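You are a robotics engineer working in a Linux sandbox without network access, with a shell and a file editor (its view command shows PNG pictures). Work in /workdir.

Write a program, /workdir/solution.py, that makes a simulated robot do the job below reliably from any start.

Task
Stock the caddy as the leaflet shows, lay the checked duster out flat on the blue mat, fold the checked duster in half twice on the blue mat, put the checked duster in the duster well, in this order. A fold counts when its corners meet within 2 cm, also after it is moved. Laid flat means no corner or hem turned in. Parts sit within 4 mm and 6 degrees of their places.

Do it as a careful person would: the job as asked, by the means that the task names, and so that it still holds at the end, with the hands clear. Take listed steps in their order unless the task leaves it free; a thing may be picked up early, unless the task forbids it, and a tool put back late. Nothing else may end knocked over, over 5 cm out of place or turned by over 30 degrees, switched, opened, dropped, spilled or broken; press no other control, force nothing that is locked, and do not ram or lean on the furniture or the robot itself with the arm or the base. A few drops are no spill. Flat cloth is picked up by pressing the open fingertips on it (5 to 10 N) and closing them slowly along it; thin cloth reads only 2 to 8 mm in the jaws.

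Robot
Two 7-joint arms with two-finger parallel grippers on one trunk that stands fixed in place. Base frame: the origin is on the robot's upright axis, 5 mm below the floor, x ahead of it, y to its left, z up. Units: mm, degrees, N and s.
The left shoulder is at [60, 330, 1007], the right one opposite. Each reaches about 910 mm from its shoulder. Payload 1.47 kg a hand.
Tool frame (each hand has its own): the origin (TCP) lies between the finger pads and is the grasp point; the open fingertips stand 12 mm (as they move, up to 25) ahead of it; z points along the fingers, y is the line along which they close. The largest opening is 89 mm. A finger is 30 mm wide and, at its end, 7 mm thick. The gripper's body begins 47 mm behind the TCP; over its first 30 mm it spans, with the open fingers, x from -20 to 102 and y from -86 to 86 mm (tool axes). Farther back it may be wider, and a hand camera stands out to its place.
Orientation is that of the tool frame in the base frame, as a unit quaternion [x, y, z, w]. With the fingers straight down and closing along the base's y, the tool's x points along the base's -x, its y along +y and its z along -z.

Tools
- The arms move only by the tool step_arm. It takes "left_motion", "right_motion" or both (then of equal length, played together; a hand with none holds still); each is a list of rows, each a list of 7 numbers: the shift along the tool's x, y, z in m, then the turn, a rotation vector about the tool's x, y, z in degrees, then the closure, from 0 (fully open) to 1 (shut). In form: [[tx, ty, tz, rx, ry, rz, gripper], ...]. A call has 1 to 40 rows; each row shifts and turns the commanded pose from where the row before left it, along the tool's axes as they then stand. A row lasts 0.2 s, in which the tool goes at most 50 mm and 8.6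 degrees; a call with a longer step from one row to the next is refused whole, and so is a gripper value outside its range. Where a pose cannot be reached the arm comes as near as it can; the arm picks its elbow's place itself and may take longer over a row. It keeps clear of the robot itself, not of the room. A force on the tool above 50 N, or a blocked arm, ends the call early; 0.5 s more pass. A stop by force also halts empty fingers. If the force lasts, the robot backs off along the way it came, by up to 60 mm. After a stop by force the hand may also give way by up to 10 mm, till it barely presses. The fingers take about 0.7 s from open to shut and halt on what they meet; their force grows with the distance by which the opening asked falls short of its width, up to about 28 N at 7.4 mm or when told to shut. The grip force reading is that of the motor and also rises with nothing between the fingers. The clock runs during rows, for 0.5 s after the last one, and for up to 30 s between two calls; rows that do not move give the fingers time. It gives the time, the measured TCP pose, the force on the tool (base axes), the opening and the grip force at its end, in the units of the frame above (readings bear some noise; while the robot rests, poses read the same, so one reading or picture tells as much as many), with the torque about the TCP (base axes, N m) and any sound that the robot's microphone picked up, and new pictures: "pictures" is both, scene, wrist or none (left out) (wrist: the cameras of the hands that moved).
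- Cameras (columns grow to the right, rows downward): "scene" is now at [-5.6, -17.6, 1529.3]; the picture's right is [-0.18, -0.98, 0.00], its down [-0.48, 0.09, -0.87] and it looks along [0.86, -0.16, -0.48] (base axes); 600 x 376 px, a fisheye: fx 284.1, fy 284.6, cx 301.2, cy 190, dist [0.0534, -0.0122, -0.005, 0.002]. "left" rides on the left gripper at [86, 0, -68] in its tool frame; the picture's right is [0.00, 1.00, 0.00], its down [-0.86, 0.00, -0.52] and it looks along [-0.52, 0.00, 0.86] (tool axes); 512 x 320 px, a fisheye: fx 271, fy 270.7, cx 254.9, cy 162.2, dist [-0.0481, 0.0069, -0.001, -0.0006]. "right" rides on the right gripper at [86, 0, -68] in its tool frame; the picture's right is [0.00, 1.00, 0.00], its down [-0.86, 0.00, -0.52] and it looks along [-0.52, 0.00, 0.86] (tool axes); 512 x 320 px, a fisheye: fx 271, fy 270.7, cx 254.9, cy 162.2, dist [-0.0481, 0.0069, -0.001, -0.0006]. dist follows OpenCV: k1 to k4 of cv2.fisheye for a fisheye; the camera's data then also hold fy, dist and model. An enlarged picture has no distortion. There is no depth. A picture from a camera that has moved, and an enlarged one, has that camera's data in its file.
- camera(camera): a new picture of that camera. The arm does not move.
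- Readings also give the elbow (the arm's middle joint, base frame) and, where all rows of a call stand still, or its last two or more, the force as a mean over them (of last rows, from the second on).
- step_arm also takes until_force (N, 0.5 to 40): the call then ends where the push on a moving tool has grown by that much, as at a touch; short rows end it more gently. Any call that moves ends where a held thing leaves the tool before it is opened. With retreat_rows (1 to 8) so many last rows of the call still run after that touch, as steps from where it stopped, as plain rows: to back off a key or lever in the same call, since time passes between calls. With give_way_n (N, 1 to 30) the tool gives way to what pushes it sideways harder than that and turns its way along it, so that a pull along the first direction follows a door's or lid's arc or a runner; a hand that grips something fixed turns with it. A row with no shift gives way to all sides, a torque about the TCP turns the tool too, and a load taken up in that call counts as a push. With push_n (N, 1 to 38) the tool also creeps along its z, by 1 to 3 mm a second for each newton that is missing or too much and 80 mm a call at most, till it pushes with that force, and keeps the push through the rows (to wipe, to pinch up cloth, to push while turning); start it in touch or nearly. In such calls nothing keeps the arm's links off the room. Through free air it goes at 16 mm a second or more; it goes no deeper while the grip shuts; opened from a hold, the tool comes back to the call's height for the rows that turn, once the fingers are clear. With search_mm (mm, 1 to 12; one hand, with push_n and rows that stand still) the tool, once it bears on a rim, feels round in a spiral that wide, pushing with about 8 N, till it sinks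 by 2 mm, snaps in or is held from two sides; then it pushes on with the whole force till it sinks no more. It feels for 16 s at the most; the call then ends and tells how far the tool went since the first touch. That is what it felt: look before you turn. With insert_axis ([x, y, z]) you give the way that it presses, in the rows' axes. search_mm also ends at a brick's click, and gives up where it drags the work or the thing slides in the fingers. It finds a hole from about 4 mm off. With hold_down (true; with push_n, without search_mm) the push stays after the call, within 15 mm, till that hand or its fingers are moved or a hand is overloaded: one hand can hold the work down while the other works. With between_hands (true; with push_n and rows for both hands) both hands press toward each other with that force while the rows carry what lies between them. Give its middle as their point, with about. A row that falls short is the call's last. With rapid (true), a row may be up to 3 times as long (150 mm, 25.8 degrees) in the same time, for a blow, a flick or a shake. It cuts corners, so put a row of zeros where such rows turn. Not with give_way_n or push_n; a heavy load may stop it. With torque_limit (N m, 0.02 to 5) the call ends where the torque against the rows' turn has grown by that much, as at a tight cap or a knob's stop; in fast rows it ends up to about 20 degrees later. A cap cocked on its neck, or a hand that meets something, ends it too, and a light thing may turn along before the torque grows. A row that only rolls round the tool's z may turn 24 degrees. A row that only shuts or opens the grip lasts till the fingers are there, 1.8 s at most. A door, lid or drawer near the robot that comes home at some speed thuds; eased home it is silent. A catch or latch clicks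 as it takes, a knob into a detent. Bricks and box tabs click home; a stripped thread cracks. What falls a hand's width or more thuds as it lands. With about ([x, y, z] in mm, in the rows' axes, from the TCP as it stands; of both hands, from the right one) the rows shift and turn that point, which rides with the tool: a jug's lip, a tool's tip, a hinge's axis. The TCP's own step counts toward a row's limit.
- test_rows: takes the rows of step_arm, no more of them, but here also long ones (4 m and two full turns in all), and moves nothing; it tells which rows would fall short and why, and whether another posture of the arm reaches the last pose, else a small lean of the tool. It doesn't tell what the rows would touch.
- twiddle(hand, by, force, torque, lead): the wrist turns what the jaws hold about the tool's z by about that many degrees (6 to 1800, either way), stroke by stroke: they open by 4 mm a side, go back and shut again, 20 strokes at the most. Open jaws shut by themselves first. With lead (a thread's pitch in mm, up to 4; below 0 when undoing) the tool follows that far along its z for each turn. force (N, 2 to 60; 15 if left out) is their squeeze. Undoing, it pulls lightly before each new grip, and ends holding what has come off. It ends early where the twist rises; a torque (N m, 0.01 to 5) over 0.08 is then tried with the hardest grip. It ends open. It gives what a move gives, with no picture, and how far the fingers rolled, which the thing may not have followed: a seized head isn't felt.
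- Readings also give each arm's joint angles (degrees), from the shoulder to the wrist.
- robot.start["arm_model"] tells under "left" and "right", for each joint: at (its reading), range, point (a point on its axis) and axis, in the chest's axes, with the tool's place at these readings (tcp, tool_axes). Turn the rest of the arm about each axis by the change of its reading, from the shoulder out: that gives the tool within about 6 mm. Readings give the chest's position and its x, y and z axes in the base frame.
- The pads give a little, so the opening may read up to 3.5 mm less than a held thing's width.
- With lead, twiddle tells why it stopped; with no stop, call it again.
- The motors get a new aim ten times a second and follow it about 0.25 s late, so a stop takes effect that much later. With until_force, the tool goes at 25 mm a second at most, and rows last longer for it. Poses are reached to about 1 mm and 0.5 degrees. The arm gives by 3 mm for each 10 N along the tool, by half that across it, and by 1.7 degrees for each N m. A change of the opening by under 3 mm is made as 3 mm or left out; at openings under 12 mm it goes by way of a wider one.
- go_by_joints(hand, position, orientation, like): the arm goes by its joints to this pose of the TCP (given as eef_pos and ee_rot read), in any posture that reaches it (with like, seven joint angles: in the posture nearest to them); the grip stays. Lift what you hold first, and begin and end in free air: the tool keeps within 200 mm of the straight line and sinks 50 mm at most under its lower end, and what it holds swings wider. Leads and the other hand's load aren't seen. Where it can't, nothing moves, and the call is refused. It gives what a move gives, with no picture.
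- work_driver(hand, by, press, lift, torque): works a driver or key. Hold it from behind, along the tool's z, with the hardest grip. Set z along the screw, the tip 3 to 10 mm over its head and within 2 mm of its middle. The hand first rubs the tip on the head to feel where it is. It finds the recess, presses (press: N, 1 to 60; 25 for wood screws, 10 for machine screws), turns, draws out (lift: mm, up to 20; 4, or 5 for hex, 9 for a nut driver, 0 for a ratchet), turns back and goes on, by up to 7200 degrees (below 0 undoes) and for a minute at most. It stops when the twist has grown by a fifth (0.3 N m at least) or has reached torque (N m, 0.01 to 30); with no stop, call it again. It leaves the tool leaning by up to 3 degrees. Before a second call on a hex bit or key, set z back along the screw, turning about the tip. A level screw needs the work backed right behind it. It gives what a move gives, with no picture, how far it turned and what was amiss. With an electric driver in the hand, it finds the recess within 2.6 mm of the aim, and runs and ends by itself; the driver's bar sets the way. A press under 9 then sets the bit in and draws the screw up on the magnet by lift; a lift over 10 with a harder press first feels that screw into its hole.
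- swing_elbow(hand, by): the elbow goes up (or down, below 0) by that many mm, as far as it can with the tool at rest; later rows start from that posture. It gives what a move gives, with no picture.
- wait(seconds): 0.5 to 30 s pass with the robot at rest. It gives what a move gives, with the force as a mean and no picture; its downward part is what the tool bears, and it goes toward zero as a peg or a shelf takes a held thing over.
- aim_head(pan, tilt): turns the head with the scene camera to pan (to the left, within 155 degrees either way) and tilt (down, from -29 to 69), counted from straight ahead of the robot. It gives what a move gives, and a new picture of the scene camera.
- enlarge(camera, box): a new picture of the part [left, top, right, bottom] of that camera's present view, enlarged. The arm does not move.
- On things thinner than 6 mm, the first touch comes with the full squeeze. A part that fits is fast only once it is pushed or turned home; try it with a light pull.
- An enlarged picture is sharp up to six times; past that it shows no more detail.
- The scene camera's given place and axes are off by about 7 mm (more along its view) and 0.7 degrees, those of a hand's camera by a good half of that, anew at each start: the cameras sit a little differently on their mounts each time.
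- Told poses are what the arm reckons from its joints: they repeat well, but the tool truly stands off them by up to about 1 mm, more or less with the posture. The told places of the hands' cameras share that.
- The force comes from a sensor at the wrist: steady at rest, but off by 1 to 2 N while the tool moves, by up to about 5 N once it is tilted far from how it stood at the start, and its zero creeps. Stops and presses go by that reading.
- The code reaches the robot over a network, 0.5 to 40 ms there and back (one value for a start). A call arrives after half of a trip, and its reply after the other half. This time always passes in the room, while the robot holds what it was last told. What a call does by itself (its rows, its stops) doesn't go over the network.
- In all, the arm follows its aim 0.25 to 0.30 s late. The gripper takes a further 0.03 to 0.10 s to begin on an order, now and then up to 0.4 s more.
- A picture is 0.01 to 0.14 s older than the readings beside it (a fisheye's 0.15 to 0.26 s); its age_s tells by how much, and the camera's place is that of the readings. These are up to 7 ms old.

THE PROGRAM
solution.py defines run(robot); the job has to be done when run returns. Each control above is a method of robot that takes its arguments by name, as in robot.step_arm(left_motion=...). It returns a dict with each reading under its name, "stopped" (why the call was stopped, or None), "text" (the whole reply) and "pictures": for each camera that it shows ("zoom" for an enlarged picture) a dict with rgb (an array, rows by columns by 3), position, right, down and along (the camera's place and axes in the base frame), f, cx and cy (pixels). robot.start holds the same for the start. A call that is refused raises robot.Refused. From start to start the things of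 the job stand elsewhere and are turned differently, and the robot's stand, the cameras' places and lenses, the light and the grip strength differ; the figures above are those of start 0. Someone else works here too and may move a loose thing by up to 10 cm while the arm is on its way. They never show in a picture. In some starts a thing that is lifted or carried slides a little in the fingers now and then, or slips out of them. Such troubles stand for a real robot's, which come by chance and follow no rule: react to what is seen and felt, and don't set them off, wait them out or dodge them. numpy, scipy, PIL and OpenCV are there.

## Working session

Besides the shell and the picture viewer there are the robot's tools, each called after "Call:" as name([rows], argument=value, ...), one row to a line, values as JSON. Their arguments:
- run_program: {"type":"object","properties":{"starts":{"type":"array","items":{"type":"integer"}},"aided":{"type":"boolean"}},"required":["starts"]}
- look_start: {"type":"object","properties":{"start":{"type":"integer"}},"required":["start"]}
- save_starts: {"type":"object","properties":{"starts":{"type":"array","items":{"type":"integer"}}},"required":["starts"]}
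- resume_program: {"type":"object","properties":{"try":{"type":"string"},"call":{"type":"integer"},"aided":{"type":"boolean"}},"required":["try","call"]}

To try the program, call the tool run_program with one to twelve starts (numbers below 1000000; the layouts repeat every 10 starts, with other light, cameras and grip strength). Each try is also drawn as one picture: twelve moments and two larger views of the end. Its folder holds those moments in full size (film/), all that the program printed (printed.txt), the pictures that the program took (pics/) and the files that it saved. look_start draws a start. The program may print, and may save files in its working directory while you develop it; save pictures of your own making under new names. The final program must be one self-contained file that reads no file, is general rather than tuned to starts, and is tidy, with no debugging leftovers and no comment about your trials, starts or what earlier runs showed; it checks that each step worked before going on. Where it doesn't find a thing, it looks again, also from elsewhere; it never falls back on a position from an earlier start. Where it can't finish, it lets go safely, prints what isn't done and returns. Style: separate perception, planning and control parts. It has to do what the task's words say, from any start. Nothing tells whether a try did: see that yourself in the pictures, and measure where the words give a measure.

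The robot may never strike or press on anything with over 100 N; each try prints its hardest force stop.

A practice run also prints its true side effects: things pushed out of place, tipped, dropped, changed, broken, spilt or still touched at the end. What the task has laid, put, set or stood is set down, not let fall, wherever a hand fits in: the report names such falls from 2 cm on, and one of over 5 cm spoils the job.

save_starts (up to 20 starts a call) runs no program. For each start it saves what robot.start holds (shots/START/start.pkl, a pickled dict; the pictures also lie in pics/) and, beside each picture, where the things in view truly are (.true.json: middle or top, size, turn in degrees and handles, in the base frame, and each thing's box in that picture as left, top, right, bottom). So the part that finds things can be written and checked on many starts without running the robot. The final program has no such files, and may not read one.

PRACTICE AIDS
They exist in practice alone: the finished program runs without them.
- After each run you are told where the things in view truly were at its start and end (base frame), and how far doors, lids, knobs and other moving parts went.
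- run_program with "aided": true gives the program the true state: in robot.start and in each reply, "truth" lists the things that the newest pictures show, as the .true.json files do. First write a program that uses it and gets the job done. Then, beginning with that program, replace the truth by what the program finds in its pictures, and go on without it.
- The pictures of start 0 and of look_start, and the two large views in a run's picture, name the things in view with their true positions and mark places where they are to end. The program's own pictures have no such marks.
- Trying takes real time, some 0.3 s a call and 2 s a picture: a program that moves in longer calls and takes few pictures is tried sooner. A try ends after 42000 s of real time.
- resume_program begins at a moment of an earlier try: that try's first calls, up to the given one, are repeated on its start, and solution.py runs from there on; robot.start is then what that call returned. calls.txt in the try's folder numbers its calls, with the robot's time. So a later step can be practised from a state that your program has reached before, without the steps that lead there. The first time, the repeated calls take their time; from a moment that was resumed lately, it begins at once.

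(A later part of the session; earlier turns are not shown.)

```bash
cd /workdir && ls src exp && wc -l src/*.py && cat build.sh
```

```text
exp:
cl.py
cl2.py
cl3.py
cq.py
e1.py
e2.py
e3.py
e4.py
e5.py
e6.py
e7.py
e8.py
e9.py
f1.py
g1.py
i1.py
i2.py
k1.py
mini.py
r1.py
r2.py
r3.py
s1.py
s2.py

src:
dev.py
explib.py
p1_base.py
p2_models.py
p3_see.py
p4_parts.py
p5_cloth.py
p6_plan.py
p75_clothplan.py
p7_partplan.py
p8_control.py
p90_site.py
p92_stock.py
p94_duster.py
    72 src/dev.py
    85 src/explib.py
   195 src/p1_base.py
   194 src/p2_models.py
   262 src/p3_see.py
   260 src/p4_parts.py
   174 src/p5_cloth.py
   143 src/p6_plan.py
   113 src/p75_clothplan.py
   142 src/p7_partplan.py
   175 src/p8_control.py
    77 src/p90_site.py
   196 src/p92_stock.py
   287 src/p94_duster.py
  2375 total
#!/bin/bash
# build.sh exp/NAME.py -> dev build with that run(); build.sh final -> stripped build
cd /workdir
if [ "$1" = final ]; then cat src/p[0-9]*.py | grep -v '# DEV' > solution.py
else cat src/p[0-9]*.py src/dev.py "$@" > solution.py; fi
python3 -m py_compile solution.py && wc -l solution.py
```

```bash
cd /workdir && cat src/p94_duster.py
```

```text
# ======================================================================================
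# The job: the duster
# ======================================================================================

TIP_DEPTH, DEEP_DEPTH, SHARP_CORNER = 18, 28, 13


class ClothHandler:
    """Looks at the duster, pinches it and lets it go."""

    def __init__(self, site):
        self.site, self.arms, self.mat = site, site.arms, site.mat
        self.ahead, self.left = site.mat.R[:, 0], site.mat.R[:, 1]
        foot = leaflet_foot(self.look().view, self.mat)
        self.relief = site.relief([box.placed(self.mat) for box in leaflet_boxes(foot)])
        # Where its far left corner is to lie (in the mat's frame): as nearly between the arms as the mat allows.
        self.far_hem = min(115, foot - 40)
        self.left_hem = float(np.clip(100 - self.mat.p[1], 100, 215))
        log("foot", foot, self.far_hem, self.left_hem)  # DEV

    def outline_in(self, view):
        return Silhouette(view, self.mat * Pose([-6, -4, 0]), MAT_SIZE / 2 + [7, 10])

    def look(self, hands=HANDS):
        """The duster on the mat, seen from the head with these hands out of the way."""
        self.arms.park({hand: CLEAR_OF_MAT[hand] for hand in hands})
        DEV["tag"] = "s"  # DEV
        sheet = self.outline_in(self.site.cameras.look("scene", self.mat.p, 300))
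        log_cloth(self, sheet)  # DEV
        return sheet

    def refind(self, hand, tip, reach=35):
        found = self.outline_in(self.site.cameras.look(hand, tip.p, 65 + reach)).refind(tip, reach)
        if found is None:
            raise Trouble("the duster has been moved")
        return found

    def peek(self, tips):
        """Finds a tip with each hand's camera from straight above, where its height does not matter."""
        self.arms.closure.update({hand: 0.0 for hand in tips})
        self.arms.travel({hand: peek_pose(hand, tip.p) for hand, tip in tips.items()}, settle=3)
        DEV["tag"] = "peek"  # DEV
        found = {hand: self.refind(hand, tip) for hand, tip in tips.items()}
        log("peek", DEV["n"], [(self.mat.local(t.p)[:2], t.bluntness) for t in found.values()])  # DEV
        return found

    def hover(self, pinches):
        for hand, pinch in pinches.items():
            self.arms.closure[hand] = closure_for(pinch.opening)
        self.arms.travel({hand: [pinch.pose.shifted(rise * UP) for rise in (160, PINCH_HOVER)]
                          for hand, pinch in pinches.items()}, settle=3)

    def stroke(self, pinches, force, opening):
        """Sets the fingertips down and moves them along the cloth to this opening, all hands at once."""
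        arms = self.arms
        for hand, pinch in pinches.items():
            arms.closure[hand] = closure_for(pinch.opening)
        arms.move({hand: [pinch.pose.shifted(rise * UP - pinch.shift) for rise in (35, 9)]
                   for hand, pinch in pinches.items()}, speed=90)
        for hand in pinches:
            arms.touch(hand, arms.pose(hand).shifted(-25 * UP), 3, speed=12)
        arms.press_and_grip({hand: pinch.shift for hand, pinch in pinches.items()}, force, opening)
        forces = [arms.force(hand) for hand in pinches]  # DEV
        arms.lift(pinches, 14, 60)
        log("gather" if opening == 0 else "smooth", DEV["n"], [(h, self.mat.local(p.point)[:2], tool_coordinates(h, p.pose)[3:].round(), p.opening, arms.opening(h)) for h, p in pinches.items()], forces)  # DEV

    def gather(self, pinches):
        self.stroke(pinches, 7, 0)

    def take(self, pinches, reach=35):
        """Pinches tips one after the other, each where the hand's camera finds it."""
        self.hover(pinches)
        for hand, pinch in pinches.items():
            for deeper in (0, 4, 9, 16):
                DEV["tag"] = "hover"  # DEV
                aimed = pinch.aimed_at(self.refind(hand, pinch.tip, reach), deeper)
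                self.gather({hand: aimed})
                if self.arms.opening(hand) > DOUBLED_CLOTH:
                    break
                self.arms.move({hand: aimed.pose.shifted(6 * UP)}, speed=60)
                self.arms.grip({hand: aimed.opening})
                self.arms.move({hand: pinch.pose.shifted(PINCH_HOVER * UP)}, speed=120, settle=3)
            else:
                raise Trouble("the duster could not be pinched")

    def lay_down(self, paths, speed):
        """Follows the paths, lets go at their ends and rises."""
        self.arms.move(paths, speed=speed, loaded=True)
        log_truth(self, "down")  # DEV
        self.arms.grip({hand: RELEASE_OPENING for hand in paths})
        self.arms.lift(paths, 30, 50)
        self.arms.lift(paths, 150, 200)

    def let_go(self):
        """Lowers whatever the hands still hold onto the mat, opens them and raises them."""
        arms, paths = self.arms, {}
        arms.aims.clear()
        for hand in HANDS:
            if arms.closure[hand] == 1 and arms.opening(hand) > 0.5:
                pose = arms.pose(hand)
                place = self.mat(np.clip(self.mat.local(pose.p), [-120, -200, 0], [self.far_hem, 200, 35]))
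                paths[hand] = [within_reach(hand, Pose(p, pose.R)) for p in (at_height(place, pose.p[2]), place)]
        if paths:
            arms.play(arms.rows_along(paths, 80))
        arms.grip({hand: 30 for hand in HANDS})
        arms.lift([hand for hand in HANDS if arms.pose(hand).p[2] < self.mat.p[2] + 200], 170, 120)


class Spreader(ClothHandler):
    """Turns the heap into a flat square."""

    def spread(self):
        """Lays the duster out until it lies flat and true; gives its corners."""
        for attempt in range(20):
            sheet, corners = self.look(), None
            try:
                if sheet.lies_open():
                    sheet, corners = self.smooth_corners(sheet)
                    if self.suits_folding(corners, 12 + attempt):
                        return corners
                pinches, yaws = self.take_hem(sheet, corners) or self.draw_out(sheet, 180 + 60 * np.sin(2 * attempt))
                self.lay_out(pinches, yaws, self.stretch(pinches, yaws))
            except Trouble:
                log("TROUBLE", traceback.format_exc().splitlines()[-1])  # DEV
                self.let_go()
        raise Trouble("the duster does not lie flat")

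    def smooth_corners(self, sheet):
        """Measures the corners closely and strokes blunt ones outward with opening fingers."""
        for last in (False, False, True):
            near = self.peek({"right": sheet.corners[0], "left": sheet.corners[3]})
            far = self.peek({"right": sheet.corners[1], "left": sheet.corners[2]})
            corners = [near["right"], far["right"], far["left"], near["left"]]
            blunt = [(hand, corner) for hand, corner in zip(("right", "right", "left", "left"), corners)
                     if corner.bluntness > SHARP_CORNER]
            if last or not blunt:
                return sheet, corners
            for hand, corner in blunt:
                start = corner.p + (37 - min(corner.bluntness, 25) / 2) * corner.inward
                strokes = choose([smoothing_options(hand, start, -corner.inward, self.relief)])
                self.hover(strokes)
                self.stroke(strokes, 4, SMOOTHING_SPAN)
                self.arms.lift(strokes, 150, 200)
            sheet = self.look()

    def suits_folding(self, corners, tolerance):
        places = self.mat.local([corner.p for corner in corners])
        log("misfit", fold_misfit(places))  # DEV
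        return (max(corner.bluntness for corner in corners) <= SHARP_CORNER and fold_misfit(places) < tolerance
                and np.all(np.abs(places[:, :2]) < MAT_SIZE / 2) and abs(heading(places[2] - places[3])) < 15)

    def draw_out(self, sheet, side):
        """Lifts the heap by its tip on this side and trails it across the mat; the left hand takes the trailing end."""
        pinches = choose([tip_options("right", sheet.extreme(toward(side)), DEEP_DEPTH, self.relief)])
        stations = [(pinches["right"].point + 180 * UP, pinches["right"].yaw),
                    *((self.mat([-60, y, z]), -30) for y, z in ((190, 390), (165, 340), (20, 150), (-60, 85)))]
        path = plan_route(pinches, {"right": stations}, self.relief)["right"]
        self.take(pinches, reach=60)
        self.arms.move({"right": path[:2]}, speed=180, settle=4)
        self.arms.move({"right": path[2:]}, speed=140)
        tail = self.look(["left"]).extreme(self.left)
        left = choose([tip_options("left", tail, DEEP_DEPTH, self.relief), [Option("right", path[-1], 0)]],
                      rises=(0, PINCH_HOVER, 160))["left"]
        self.take({"left": left}, reach=60)
        return {"left": left, **pinches}, {"left": -45, "right": 45}

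    def take_hem(self, sheet, corners):
        """Pinches the two tips that most likely are the ends of a hem, if there are any within reach.

        Gives the pinches and how each is to be turned. Once all corners show, the blunter ones are left to trail.
        """
        if sheet.share < 0.42:
            return None
        if corners:
            pairs = [(-(a.bluntness + b.bluntness) / 30, (a, b)) for a, b in zip(corners, corners[1:] + corners[:1])]
        else:
            pairs = [(sheet.hem_likeness(a, b), (a, b)) for a, b in itertools.combinations(sheet.tips(), 2)
                     if norm(a.p - b.p) > 130]
        plans = []
        for merit, pair in sorted(pairs, key=lambda scored: -scored[0])[:5]:
            for tips in (dict(zip(HANDS, pair)), dict(zip(HANDS, pair[::-1]))):
                line = unit(tips["left"].p - tips["right"].p)
                face = np.sign(np.cross(line, sheet.middle - tips["right"].p)[2])
                goals = {hand: Tip(self.mat([self.far_hem, y, 0]), face * unit(-self.ahead + side * self.left))
                         for hand, y, side in (("left", self.left_hem, -1), ("right", self.left_hem - DUSTER_SIZE, 1))}
                if line @ self.left > -0.3:
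                    with contextlib.suppress(Trouble):
                        pinches = choose([tip_options(hand, tip, TIP_DEPTH if tip.trueness > 0.55 else DEEP_DEPTH,
                                                      self.relief, goals[hand]) for hand, tip in tips.items()],
                                         rises=(0, -PINCH_HOVER))
                        cost = sum(pinch.cost for pinch in pinches.values()) / 500 - 0.1 * line @ self.left
                        plans.append((merit - cost, pinches, goals))
                        log("   pair", [(self.mat.local(t.p)[:2].round(), t.trueness) for t in tips.values()], merit, cost)  # DEV
        if not plans:
            return None
        _, pinches, goals = max(plans, key=lambda plan: plan[0])
        self.take(pinches, reach=50)
        return pinches, {hand: pinches[hand].yaw_for(goal.inward, goal.p) for hand, goal in goals.items()}

    def stretch(self, pinches, yaws):
        """Lifts the cloth and draws the hands apart until it is taut; gives the width between them."""
        held = {hand: self.arms.pose(hand)(pinch.pose.local(pinch.point)) for hand, pinch in pinches.items()}
        slack = np.clip(norm(held["left"] - held["right"]), 130, 215)
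        stations = {}
        for hand, y in (("left", 185), ("right", 185 - slack)):
            low, high = at_height(held[hand], self.mat.p[2] + 110), self.mat([-80, y, 310])
            yaw = tool_coordinates(hand, self.arms.pose(hand))[3]
            stations[hand] = [(low + share * (high - low), yaw + share * (yaws[hand] - yaw)) for share in (0.1, 0.5, 1)]
        paths = plan_route(pinches, stations, self.relief)
        self.arms.move(paths, speed=160, loaded=True)
        self.arms.touch("right", paths["right"][-1].shifted((slack - 420) * self.left), 2.5)
        width = norm(self.arms.pose("left")([0, 0, 25]) - self.arms.pose("right")([0, 0, 25]))
        log("width", width, self.arms.force("right"), [self.arms.opening(h) for h in HANDS])  # DEV
        if min(map(self.arms.opening, HANDS)) < 1:
            raise Trouble("the duster slipped out of the fingers")
        return width

    def lay_out(self, pinches, yaws, width):
        """Lets the cloth hang in front of the table and draws it over the edge onto the mat."""
        inset = norm(pinches["left"].point - pinches["left"].tip.p) / np.sqrt(2)
        end = self.far_hem - inset - np.interp(width, (285, 335), (0, 45))
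        left = min(max(self.left_hem - inset, width - 205), 215)
        stations = {hand: [(self.mat([x, min(left, y) + offset, z]), yaws[hand]) for x, y, z in
                           ((-250, 180, 295), (-250, 180, 200), (-150, 190, 90), (end - 40, 215, 22), (end, 215, 4))]
                    for hand, offset in (("left", 0), ("right", 4 - width))}
        self.lay_down(plan_route(pinches, stations, self.relief), 140)


class Duster(Spreader):
    """Folds the flat duster by lifting it along the line of each fold, and stows it."""

    def fold(self, pinches, ys, least_opening):
        """Pinches up a ridge, so that the halves hang side by side, and draws them over the table's edge."""
        stations = {}
        for (hand, pinch), y in zip(pinches.items(), ys):
            line = [self.mat([x, y, z]) for x, z in (((-245, 175), (-245, 80), (-170, 45), (-45, 22), (-5, 5)) if DEV["edge"] else ((-175, 160), (-140, 115), (-80, 50), (-20, 22), (20, 5)))]
            stations[hand] = [(pinch.point + 175 * UP, pinch.yaw), *((p, pinch.yaw_for(self.ahead, line[0])) for p in line)]
        paths = plan_route(pinches, stations, self.relief)
        self.hover(pinches)
        for h, p in pinches.items(): DEV["tag"] = "hover"; self.site.cameras.look(h, p.point, 100)  # DEV
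        self.gather(pinches)
        log_truth(self, "pinched")  # DEV
        if min(map(self.arms.opening, pinches)) < least_opening:
            raise Trouble("the duster could not be pinched")
        self.lay_down(paths, 100)

    def fold_once(self, corners):
        right, left = (corners[0].p + corners[1].p) / 2, (corners[2].p + corners[3].p) / 2
        line = unit(left - right)
        pinches = choose([pinch_options(hand, point, np.cross(line, UP), DEV["op1"], self.relief)
                          for hand, point in (("left", left - 2 * line), ("right", right + 2 * line))])
        self.fold(pinches, (self.left_hem - 20, self.left_hem - 16 - norm(left - right)), DOUBLED_CLOTH)

    def fold_again(self):
        sheet = self.look()
        if not 0.42 < sheet.share < 0.6:
            raise Trouble("the first fold went wrong")
        ends = self.peek({"right": sheet.corners[0], "left": sheet.corners[3]})
        way = unit(ends["left"].p - ends["right"].p)
        middle = (ends["left"].p + ends["right"].p) / 2 + DEV["off2"] * np.cross(way, UP)
        options = [pinch for hand, side in itertools.product(HANDS, (1, -1))
                   for pinch in pinch_options(hand, middle, side * way, DEV["op2"], self.relief)]
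        for pinch in options:
            pinch.cost += pinch.strain(self.ahead, self.mat([-245, 140, 0]))
        pinches = choose([options])
        self.arms.park({hand: CLEAR_OF_MAT[hand] for hand in HANDS if hand not in pinches})
        self.fold(pinches, [140], 2.2)

    def stow(self):
        """The left hand takes the folded duster by its last fold and draws it over the well's near wall."""
        sheet, caddy = self.look(), self.site.caddy
        if not 0.2 < sheet.share < 0.32:
            raise Trouble("the second fold went wrong")
        self.arms.closure["left"] = 0; self.arms.travel({"left": peek_pose("left", sheet.middle - 20 * self.ahead)}, settle=3); DEV["tag"] = "top"; self.site.cameras.look("left", sheet.middle, 125)  # DEV
        right, left = sheet.corners[1].p, sheet.corners[2].p
        way = unit(np.cross(UP, left - right))
        pinches = choose([pinch_options("left", (left + right) / 2 + 30 * way, way, 44, self.relief, 22 * way)])
        pinch, yaw = pinches["left"], pinches["left"].yaw_for(-caddy.R[:, 0], caddy.p)
        stations = [(pinch.point + 200 * UP, pinch.yaw),
                    *((caddy([x, 0, z]), yaw) for x, z in ((-135, 195), (-135, 135), (-70, 90), (30, 40), (68, 6)))]
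        paths = plan_route(pinches, {"left": stations}, self.relief)
        self.hover(pinches)
        self.gather(pinches)
        log_truth(self, "pinched")  # DEV
        self.lay_down(paths, 100)
```

```bash
cd /workdir && cat src/p5_cloth.py src/p6_plan.py src/p75_clothplan.py
```

```text
# ======================================================================================
# Perception: the duster
# ======================================================================================

@dataclass
class Tip:
    """A pointed place of the duster's outline, and the direction into the cloth.

    bluntness is how much is missing of a square point; trueness is how well the checks there suit a corner.
    """
    p: np.ndarray
    inward: np.ndarray
    bluntness: float = 0.0
    trueness: float = 1.0


class Silhouette:
    """The duster as a view shows it on a level plane, drawn with one pixel per mm.

    It is looked for within half (x, y) of the frame's origin, where the ground is blue, green or grey.
    """

    def __init__(self, view, frame, half):
        self.view, self.frame, self.half = view, frame, np.asarray(half, float)
        self.rgb = view.plan(view.rgb, frame.shifted(2 * UP), self.half, 1.0)
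        red, green, blue = cv2.split(cv2.GaussianBlur(self.rgb, (0, 0), 0.9))
        warm = (red - blue > 0.25 * (red + blue) + 3) & (red > 0.8 * green)
        warm = cv2.morphologyEx(warm.astype(np.uint8), cv2.MORPH_OPEN, np.ones((3, 3), np.uint8))
        warm = cv2.morphologyEx(warm, cv2.MORPH_CLOSE, cv2.getStructuringElement(cv2.MORPH_ELLIPSE, (9, 9)))
        contours = cv2.findContours(warm, cv2.RETR_EXTERNAL, cv2.CHAIN_APPROX_NONE)[0]
        contour = max(contours, key=cv2.contourArea, default=np.zeros((1, 1, 2), np.int32))
        self.share = cv2.contourArea(contour) / DUSTER_SIZE ** 2
        self.mask = cv2.drawContours(np.zeros_like(warm), [contour], -1, 1, -1)
        self.outline = self.points_at(even_loop(contour[:, 0].astype(float)))
        self.middle = self.outline.mean(0)
        self.weave = weave_directions(green / (red + 1), self.mask)
        self.checks = red_lines(green / (red + 1), self.mask)

    def points_at(self, pixels):
        return self.frame(np.insert(pixels[..., ::-1] - self.half, 2, 0, axis=-1))

    def pixels_at(self, points):
        return (self.frame.local(points)[..., :2] + self.half)[..., ::-1]

    def tip_at(self, index):
        ahead, behind = (self.outline[(index + s * np.arange(20, 45)) % len(self.outline)].mean(0) for s in (1, -1))
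        point = self.outline[index]
        return Tip(point, unit(np.cross(UP, unit(ahead - point) - unit(behind - point))),
                   trueness=self.corner_likeness(point, heading(ahead - point), heading(behind - point)))

    def corner_likeness(self, point, first, second):
        """How well the red lines match those of a corner whose hems leave point with about these headings."""
        grid = np.array(list(itertools.product(np.arange(5, 76, 2.5), repeat=2)))
        weights = np.exp(-norm(grid / 78) ** 2)
        weights /= weights.sum()

        def standardised(values):
            values = values - (values @ weights)[..., None]
            return values / np.sqrt(values ** 2 @ weights + 1e-4)[..., None]

        ideal = standardised(np.exp(-(wrap(grid - CHECK_MARGIN, CHECK_PITCH) / 5.6) ** 2).max(1))
        grids = grid + np.array(list(itertools.product(range(-8, 9, 4), repeat=2)))[:, None]
        hems = [[toward(first + a), toward(second + b)] for a, b in itertools.product((-10, 0, 10), repeat=2)]
        seen = sample(self.checks, self.pixels_at(point + grids @ np.array(hems)[:, None]))
        return float((standardised(seen) * ideal @ weights).max())

    def tips(self, arm=22):
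        """The places where the outline turns outward by more than 30 degrees."""
        ahead, behind = (unit(np.roll(self.outline, -k, 0) - self.outline) for k in (arm, -arm))
        bend = np.degrees(np.arctan2(np.cross(-behind, ahead)[:, 2], np.sum(-behind * ahead, -1)))
        peaks = np.flatnonzero((bend > 30) & (bend == ndimage.maximum_filter1d(bend, 2 * arm, mode="wrap")))
        return [self.tip_at(index) for index in peaks]

    def extreme(self, way):
        return self.tip_at((self.outline @ way).argmax())

    def refind(self, tip, reach):
        """The tip as this view shows it: the outline's outermost point near there, or None."""
        offset = self.outline - tip.p
        outward = -offset @ tip.inward - 0.3 * np.abs(offset @ np.cross(UP, tip.inward))
        best = np.where(norm(offset) < reach + 5, outward, -np.inf).argmax()
        if norm(offset[best]) >= reach:
            return None
        depths = np.arange(25, 50, 2.0)
        across = self.outline[best] + depths[:, None, None] * tip.inward + np.outer(range(-90, 91), np.cross(UP, tip.inward))
        widths = sample(self.mask.astype(np.float32), self.pixels_at(across)).sum(1)
        return Tip(self.outline[best], tip.inward, float(np.median(widths / 2 - depths)))

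    def corners(self):
        """The corners of the four-sided figure that fits the outline: near right, far right, far left, near left."""
        points = self.frame.local(self.outline)[:, :2].astype(np.float32)
        quad = cv2.boxPoints(cv2.minAreaRect(points))
        quad = quad[::-1] if cv2.contourArea(quad, oriented=True) < 0 else quad
        for _ in range(3):
            lines = [fit_side(points, a, b) for a, b in zip(quad, np.roll(quad, -1, 0))]
            crossings = np.cross(np.roll(lines, 1, 0), lines)
            if np.abs(crossings[:, 2]).min() > 0.5:
                quad = crossings[:, :2] / crossings[:, 2:]
        quad = self.frame(np.insert(np.roll(quad, -quad.sum(1).argmin(), 0), 2, 0, axis=1))
        return [Tip(q, unit(unit(a - q) + unit(b - q))) for q, a, b in zip(quad, np.roll(quad, 1, 0), np.roll(quad, -1, 0))]

    def sides(self):
        """The lengths of the right, far, left and near side."""
        quad = np.array([corner.p for corner in self.corners])
        return norm(np.roll(quad, -1, 0) - quad)

    def gaps(self, points):
        """How far points lie from the outline."""
        return norm(np.asarray(points)[:, None] - self.outline[::2]).min(1)

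    def raggedness(self):
        """The greatest distance from the sides of the four-sided figure to the outline."""
        quad = np.array([corner.p for corner in self.corners])
        return float(self.gaps(np.linspace(quad, np.roll(quad, -1, 0), 30)[3:-3].reshape(-1, 3)).max())

    def lies_open(self):
        """A hem that is turned in shortens two sides, or leaves a bay in the outline."""
        return self.share > 0.95 and self.sides().min() > DUSTER_SIZE - 12 and self.raggedness() < 12

    def hem_likeness(self, a, b):
        """How well the stretch between two tips passes for a whole hem: from corner to corner along the checks."""
        length, line = norm(b.p - a.p), np.linspace(a.p, b.p, 60)
        inward = unit(np.cross(UP, b.p - a.p))
        inward *= np.sign(inward @ (self.middle - a.p))
        weave = sample(self.weave, self.pixels_at(line[:, None] + np.arange(8, 50, 2)[:, None] * inward)).reshape(-1, 2)
        aligned = weave.sum(0) @ toward(4 * (heading(b.p - a.p) - self.frame.yaw))[:2] / (norm(weave).sum() + 1e-9)
        depths = (self.outline - a.p) @ inward
        jutting = np.ptp(self.outline[depths < 60] @ unit(b.p - a.p)) - length - depths.min()
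        return (2 * (a.trueness + b.trueness) + 1.2 * aligned - jutting / 70
                + min(length, DUSTER_SIZE) / 150 - max(length - DUSTER_SIZE - 15, 0) / 16)


def even_loop(pixels):
    """A closed contour, smoothed and spaced by one pixel; it runs anticlockwise as seen from above."""
    smooth = ndimage.gaussian_filter1d(pixels, 1.5, axis=0, mode="wrap")
    if cv2.contourArea(smooth.astype(np.float32), oriented=True) > 0:
        smooth = smooth[::-1]
    closed = np.vstack([smooth, smooth[:1]])
    along = np.r_[0, np.cumsum(norm(np.diff(closed, axis=0)))]
    return np.stack([np.interp(np.arange(max(along[-1], 1)), along, values) for values in closed.T], -1)


def fit_side(points, a, b):
    """The line (in homogeneous form) through the points along the middle of the stretch from a to b."""
    way = unit(b - a)
    along, across = (points - a) @ way / max(norm(b - a), 1), (points - a) @ [-way[1], way[0]]
    near = points[(np.abs(along - 0.5) < 0.36) & (np.abs(across) < 45)]
    dx, dy, x, y = cv2.fitLine(near, cv2.DIST_HUBER, 0, 0.01, 0.01).ravel() if len(near) > 10 else (*way, *a)
    return vec(-dy, dx, x * dy - y * dx)


def weave_directions(greenness, mask):
    """For each pixel a vector at four times the heading of the red lines there, as long as they are strong."""
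    slope = ndimage.gaussian_filter(greenness, 1.5, order=(1, 0)) + 1j * ndimage.gaussian_filter(greenness, 1.5, order=(0, 1))
    fourfold = slope ** 4 / (np.abs(slope) ** 2 + 1e-12) * cv2.erode(mask, np.ones((11, 11), np.uint8))
    return np.dstack([fourfold.real, fourfold.imag]).astype(np.float32)


def red_lines(greenness, mask):
    """For each pixel of the cloth how red it is, from 0 on the yellow ground to 1 on the lines."""
    inside = cv2.erode(mask, np.ones((5, 5), np.uint8)) > 0
    red, yellow = np.percentile(greenness[inside] if inside.any() else greenness, [4, 60])
    redness = np.clip((yellow - greenness) / (yellow - red + 1e-6), 0, 1) * inside
    return cv2.GaussianBlur(redness.astype(np.float32), (0, 0), 2.5)


def leaflet_foot(view, mat):
    """How far back (x in its frame) the mat is free of the leaflet."""
    white = view.plan(view.likeness("white"), mat, MAT_SIZE / 2 - [0, 6], 1.0) > 0.5
    covered = ndimage.binary_opening(white, np.ones((5, 15))).any(1)
    return min([x for x in np.flatnonzero(covered) - MAT_SIZE[0] / 2 if x > 120], default=MAT_SIZE[0] / 2)


# ======================================================================================
# Planning: what the arms can reach
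# ======================================================================================

SHOULDERS = {"left": vec(60, 330, 1007), "right": vec(60, -330, 1007)}
FINGERS_DOWN = np.diag([1.0, -1.0, -1.0])


def leaning(lean):
    """The turn that leans downward fingers toward the level vector lean, by its length."""
    return turn([lean[1], -lean[0], 0])


def tool_pose(p, yaw=0.0, lean=(0, 0)):
    """A tool pose whose camera side points along yaw."""
    return Pose(p, leaning(lean) @ turn_z(yaw) @ FINGERS_DOWN)


def azimuth(hand, point):
    return heading(point - SHOULDERS[hand])


def tool_coordinates(hand, pose, roll=0.0):
    """Position, yaw and lean of a tool pose, with the yaw that needs the wrist's roll nearest to roll."""
    along = pose.R[:, 2]
    lean = np.degrees(np.arccos(np.clip(-along[2], -1, 1))) * unit(along[:2])
    middle = azimuth(hand, pose.p) + roll
    return np.r_[pose.p, middle + wrap(heading(leaning(-lean) @ pose.R[:, 0]) - middle), lean]


def wrist_roll(hand, pose):
    return tool_coordinates(hand, pose)[3] - azimuth(hand, pose.p)


def wrist_place(hand, pose):
    along = pose.R[:, 2]
    flange = pose.p - 247 * along
    inward = SHOULDERS[hand] - flange
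    return flange + 76 * unit(inward - (inward @ along) * along)


def spare_reach(hand, pose):
    """How much farther the arm could stretch at this tool pose; negative if it is out of reach."""
    return 640 - float(norm(wrist_place(hand, pose) - SHOULDERS[hand]))


def wrist_bend(hand, pose):
    """The angle from the tool up to the forearm; where it passes zero, the wrist flips over."""
    arm = wrist_place(hand, pose) - SHOULDERS[hand]
    span = norm(arm)
    forearm = np.arcsin(arm[2] / span) - np.arccos(min((351 ** 2 + span ** 2 - 298 ** 2) / (2 * 351 * span), 1))
    return float(np.degrees(forearm - np.arctan2(pose.R[2, 2], pose.R[:2, 2] @ unit(arm[:2])))) - 13


def reachable(hand, pose):
    return spare_reach(hand, pose) >= 0 and wrist_bend(hand, pose) >= 8 and abs(wrist_roll(hand, pose)) <= 145


def within_reach(hand, pose):
    """The pose, leaned away from the shoulder by as little as brings it within reach."""
    for lean in range(0, 80, 2):
        leaned = Pose(pose.p, leaning(lean * toward(azimuth(hand, pose.p))) @ pose.R)
        if spare_reach(hand, leaned) >= 0:
            break
    return leaned


PARKED = {"left": tool_pose([540, 600, 1100]), "right": tool_pose([540, -590, 1100])}
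PARKED_JOINTS = [-30, 15, 0, 80, 0, 85, -30]
CLEAR_OF_MAT = {"left": tool_pose([600, 400, 1080]), "right": PARKED["right"]}


class Relief:
    """The heights of the things on the table, as a map with a margin round each of them."""
    CORNER, CELL, SHAPE = vec(200, -800), 2.0, (520, 900)

    def __init__(self, mat, boxes, margin=4):
        self.mat, self.level = mat, mat.p[2]
        self.heights = np.full(self.SHAPE, self.level, np.float32)
        for corners in sorted((box.corners() for box in boxes), key=lambda c: c[:, 2].max()):
            cells = 16 * (corners[:, :2] - self.CORNER)[:, ::-1] / self.CELL
            cv2.fillConvexPoly(self.heights, cv2.convexHull(cells.astype(np.int32)), corners[:, 2].max(), shift=4)
        across = 2 * int(margin / self.CELL) + 1
        self.heights = cv2.dilate(self.heights, cv2.getStructuringElement(cv2.MORPH_ELLIPSE, (across, across)))

    def bears(self, points):
        """Which points lie between the table's front edge, just before the mat, and the end of the arms' reach."""
        return np.abs(self.mat.local(points)[..., 0] - 35) < MAT_SIZE[0] / 2 + 75

    def clearance(self, points):
        cells = np.clip(np.rint((points[..., :2] - self.CORNER) / self.CELL), 0, np.subtract(self.SHAPE, 1)).astype(int)
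        return (points[..., 2] - self.heights[cells[..., 0], cells[..., 1]]).min(-1)

    def under_hand(self, pose, opening):
        """How far the hand could sink from this pose before it touches something."""
        return self.clearance(pose(hand_points(round(opening))))


@dataclass
class Option:
    """A pose that a hand could take, and how much speaks against it."""
    hand: str
    pose: Pose
    cost: float

    def balls(self):
        """The hand and the arm as balls (x, y, z, radius)."""
        wrist, shoulder = wrist_place(self.hand, self.pose), SHOULDERS[self.hand]
        elbow = (wrist + shoulder) / 2 + UP * np.sqrt(max(325 ** 2 - norm(wrist - shoulder) ** 2 / 4, 0))
        return np.vstack([np.column_stack([self.pose(HAND_BALLS[:, :3]), HAND_BALLS[:, 3]]),
                          np.insert(np.linspace([wrist, shoulder], elbow, 6).reshape(-1, 3), 3, ARM_RADIUS, axis=1)])


def arm_gap(a, b, rise=0):
    """The least distance between two arms, with the first raised by rise."""
    return float((norm(a.balls[:, None, :3] + rise * UP - b.balls[:, :3]) - a.balls[:, None, 3] - b.balls[:, 3]).min())


def choose(options, rises=(0,)):
    """The cheapest choice of one option for each hand in which the arms keep clear of each other."""
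    for choice in sorted(itertools.product(*options), key=lambda c: sum(option.cost for option in c)):
        if len(choice) == 1 or all(arm_gap(*choice, rise) > 20 for rise in rises):
            return {option.hand: option for option in choice}
    raise Trouble("the hands cannot get there")


def moving_order(starts, paths):
    """Whether the hands best follow their paths together or one after the other, as groups of hands."""
    def room(order):
        stands, gaps = {hand: [Option(hand, starts[hand], 0)] for hand in HANDS}, []
        for group in order:
            for hand in group:
                knots = [tool_coordinates(hand, within_reach(hand, pose)) for pose in (starts[hand], *paths[hand])]
                stands[hand] = [Option(hand, tool_pose(c[:3], c[3], c[4:]), 0)
                                for a, b in zip(knots, knots[1:]) for c in np.linspace(a, b, 9)[1:]]
            gaps += [arm_gap(*(s[min(k, len(s) - 1)] for s in stands.values())) for k in range(len(stands[group[0]]))]
            stands = {hand: s[-1:] for hand, s in stands.items()}
        return np.minimum(np.array(gaps) - 70, 0).min()

    return max([[list(paths)], *([[hand] for hand in order] for order in itertools.permutations(paths))], key=room)


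# ======================================================================================
# Planning: holding the duster
# ======================================================================================

PINCH_HOVER, PINCH_OVERHANG, RELEASE_OPENING, SMOOTHING_SPAN = 70, 9, 16, 40
DOUBLED_CLOTH = 1.25


@dataclass
class Pinch(Option):
    """A way to pinch the cloth: the fingers close along way and meet at point, while the hand moves by shift."""
    point: np.ndarray
    way: np.ndarray
    opening: float
    shift: np.ndarray
    tip: Tip = None

    @property
    def yaw(self):
        return tool_coordinates(self.hand, self.pose)[3]

    def yaw_for(self, way, point):
        """The yaw that turns the pinch this way at point, as far as the wrist rolls with ease."""
        ahead = azimuth(self.hand, point)
        return ahead + np.clip(wrap(self.yaw + heading(way) - heading(self.way) - ahead), -120, 120)

    def aimed_at(self, tip, deeper):
        """The same pinch for a tip that lies a little elsewhere, gathering so much more."""
        move = tip.p - self.tip.p + deeper * self.way
        return Pinch(self.hand, self.pose.shifted(move), self.cost, self.point + move, self.way, self.opening + deeper,
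                     self.shift + deeper / 2 * self.way, tip)

    def strain(self, way, point):
        """How hard it is on the wrist to turn the pinch this way at point."""
        roll = abs(wrap(self.yaw + heading(way) - heading(self.way) - azimuth(self.hand, point)))
        return 0.1 * roll + 0.6 * max(roll - 120, 0)


def pinch_options(hand, point, way, opening, relief, shift=np.zeros(3)):
    """The poses in which both fingertips stand on the mat for this pinch."""
    options = []
    for yaw, tilt in itertools.product(heading(way) + vec(-90, 90), range(-16, 53, 4)):
        R = tool_pose(point, yaw, tilt * toward(yaw)).R
        pose = Pose(point - R @ [-13 * np.clip(R[2, 0] / 0.17, -1, 1), 0, fingertip_lead(0)], R)
        opened = pose.shifted(-shift + (fingertip_lead(opening) - fingertip_lead(0)) * -R[:, 2])
        if reachable(hand, pose) and reachable(hand, opened) and relief.under_hand(opened, opening) > -4:
            options.append(Pinch(hand, pose, abs(tilt) + 0.1 * abs(wrist_roll(hand, pose)), point, way, opening, shift))
    return options


def tip_options(hand, tip, depth, relief, goal=None):
    """The ways to gather so much cloth at a tip against the inner finger. goal tells where the tip will go."""
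    options, opening = [], depth + PINCH_OVERHANG
    for skew in range(-45, 46, 15):
        way = turn_z(skew) @ tip.inward
        for pinch in pinch_options(hand, tip.p + 7 * tip.inward + (depth - 7) * way, way, opening, relief, opening / 2 * way):
            pinch.tip = tip
            pinch.cost += skew ** 2 / 40 + (pinch.strain(goal.inward, goal.p) if goal else 0)
            options.append(pinch)
    return options


def smoothing_options(hand, start, outward, relief):
    """The ways to set the shut fingers down at start and to open them, so that one holds and one strokes outward."""
    options = []
    for skew in range(-30, 31, 15):
        shift = SMOOTHING_SPAN / 2 * turn_z(skew) @ outward
        options += [Pinch(hand, p.pose, p.cost + skew ** 2 / 30, p.point, p.way, 0, shift)
                    for p in pinch_options(hand, start + shift, unit(shift), SMOOTHING_SPAN, relief)]
    return options


def holding_options(pinch, point, yaw, relief, before):
    """The tool poses that hold the pinched cloth at point, with no part of the fingertips below it."""
    held, options = pinch.pose.local(pinch.point), []
    fingers = np.vstack([box.corners() for box in hand_boxes(RELEASE_OPENING)[:2]])
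    leans = [np.zeros(2), *(size * toward(way)[:2] for size in range(6, 67, 6) for way in range(0, 360, 20))]
    for lean in leans:
        R = tool_pose(point, yaw, lean).R
        pose = Pose(at_height(point - R @ held, point[2] - (fingers @ R[2]).min()), R)
        if reachable(pinch.hand, pose) and relief.under_hand(pose, RELEASE_OPENING) > 0:
            options.append(Option(pinch.hand, pose, norm(lean) ** 2 + 0.5 * norm(lean - before) ** 2))
    return options


def plan_route(pinches, stations, relief):
    """Tool paths that take the pinched cloth through stations: for each hand a list of (point, yaw)."""
    paths = {hand: [pinch.pose] for hand, pinch in pinches.items()}
    for step in zip(*(stations[hand] for hand in pinches)):
        chosen = choose([holding_options(pinch, *station, relief, tool_coordinates(hand, paths[hand][-1])[4:])
                         for (hand, pinch), station in zip(pinches.items(), step)])
        for hand, option in chosen.items():
            paths[hand].append(option.pose)
    return {hand: path[1:] for hand, path in paths.items()}


def peek_pose(hand, point):
    """A tool pose that puts the hand's camera straight above point."""
    yaw = azimuth(hand, point)
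    for tilt in range(20, 60, 4):
        R = tool_pose(point, yaw, tilt * toward(yaw)).R
        pose = Pose(point + 210 * UP - R @ CAMERA_PLACE, R)
        if spare_reach(hand, pose) >= 0:
            break
    return pose


def fold_misfit(corners):
    """How far apart corners that lie like this would end up after a perfect first fold."""
    line = unit(corners[2] + corners[3] - corners[0] - corners[1])
    return max(abs((corners[1] - corners[0]) @ line), abs((corners[2] - corners[3]) @ line))
```

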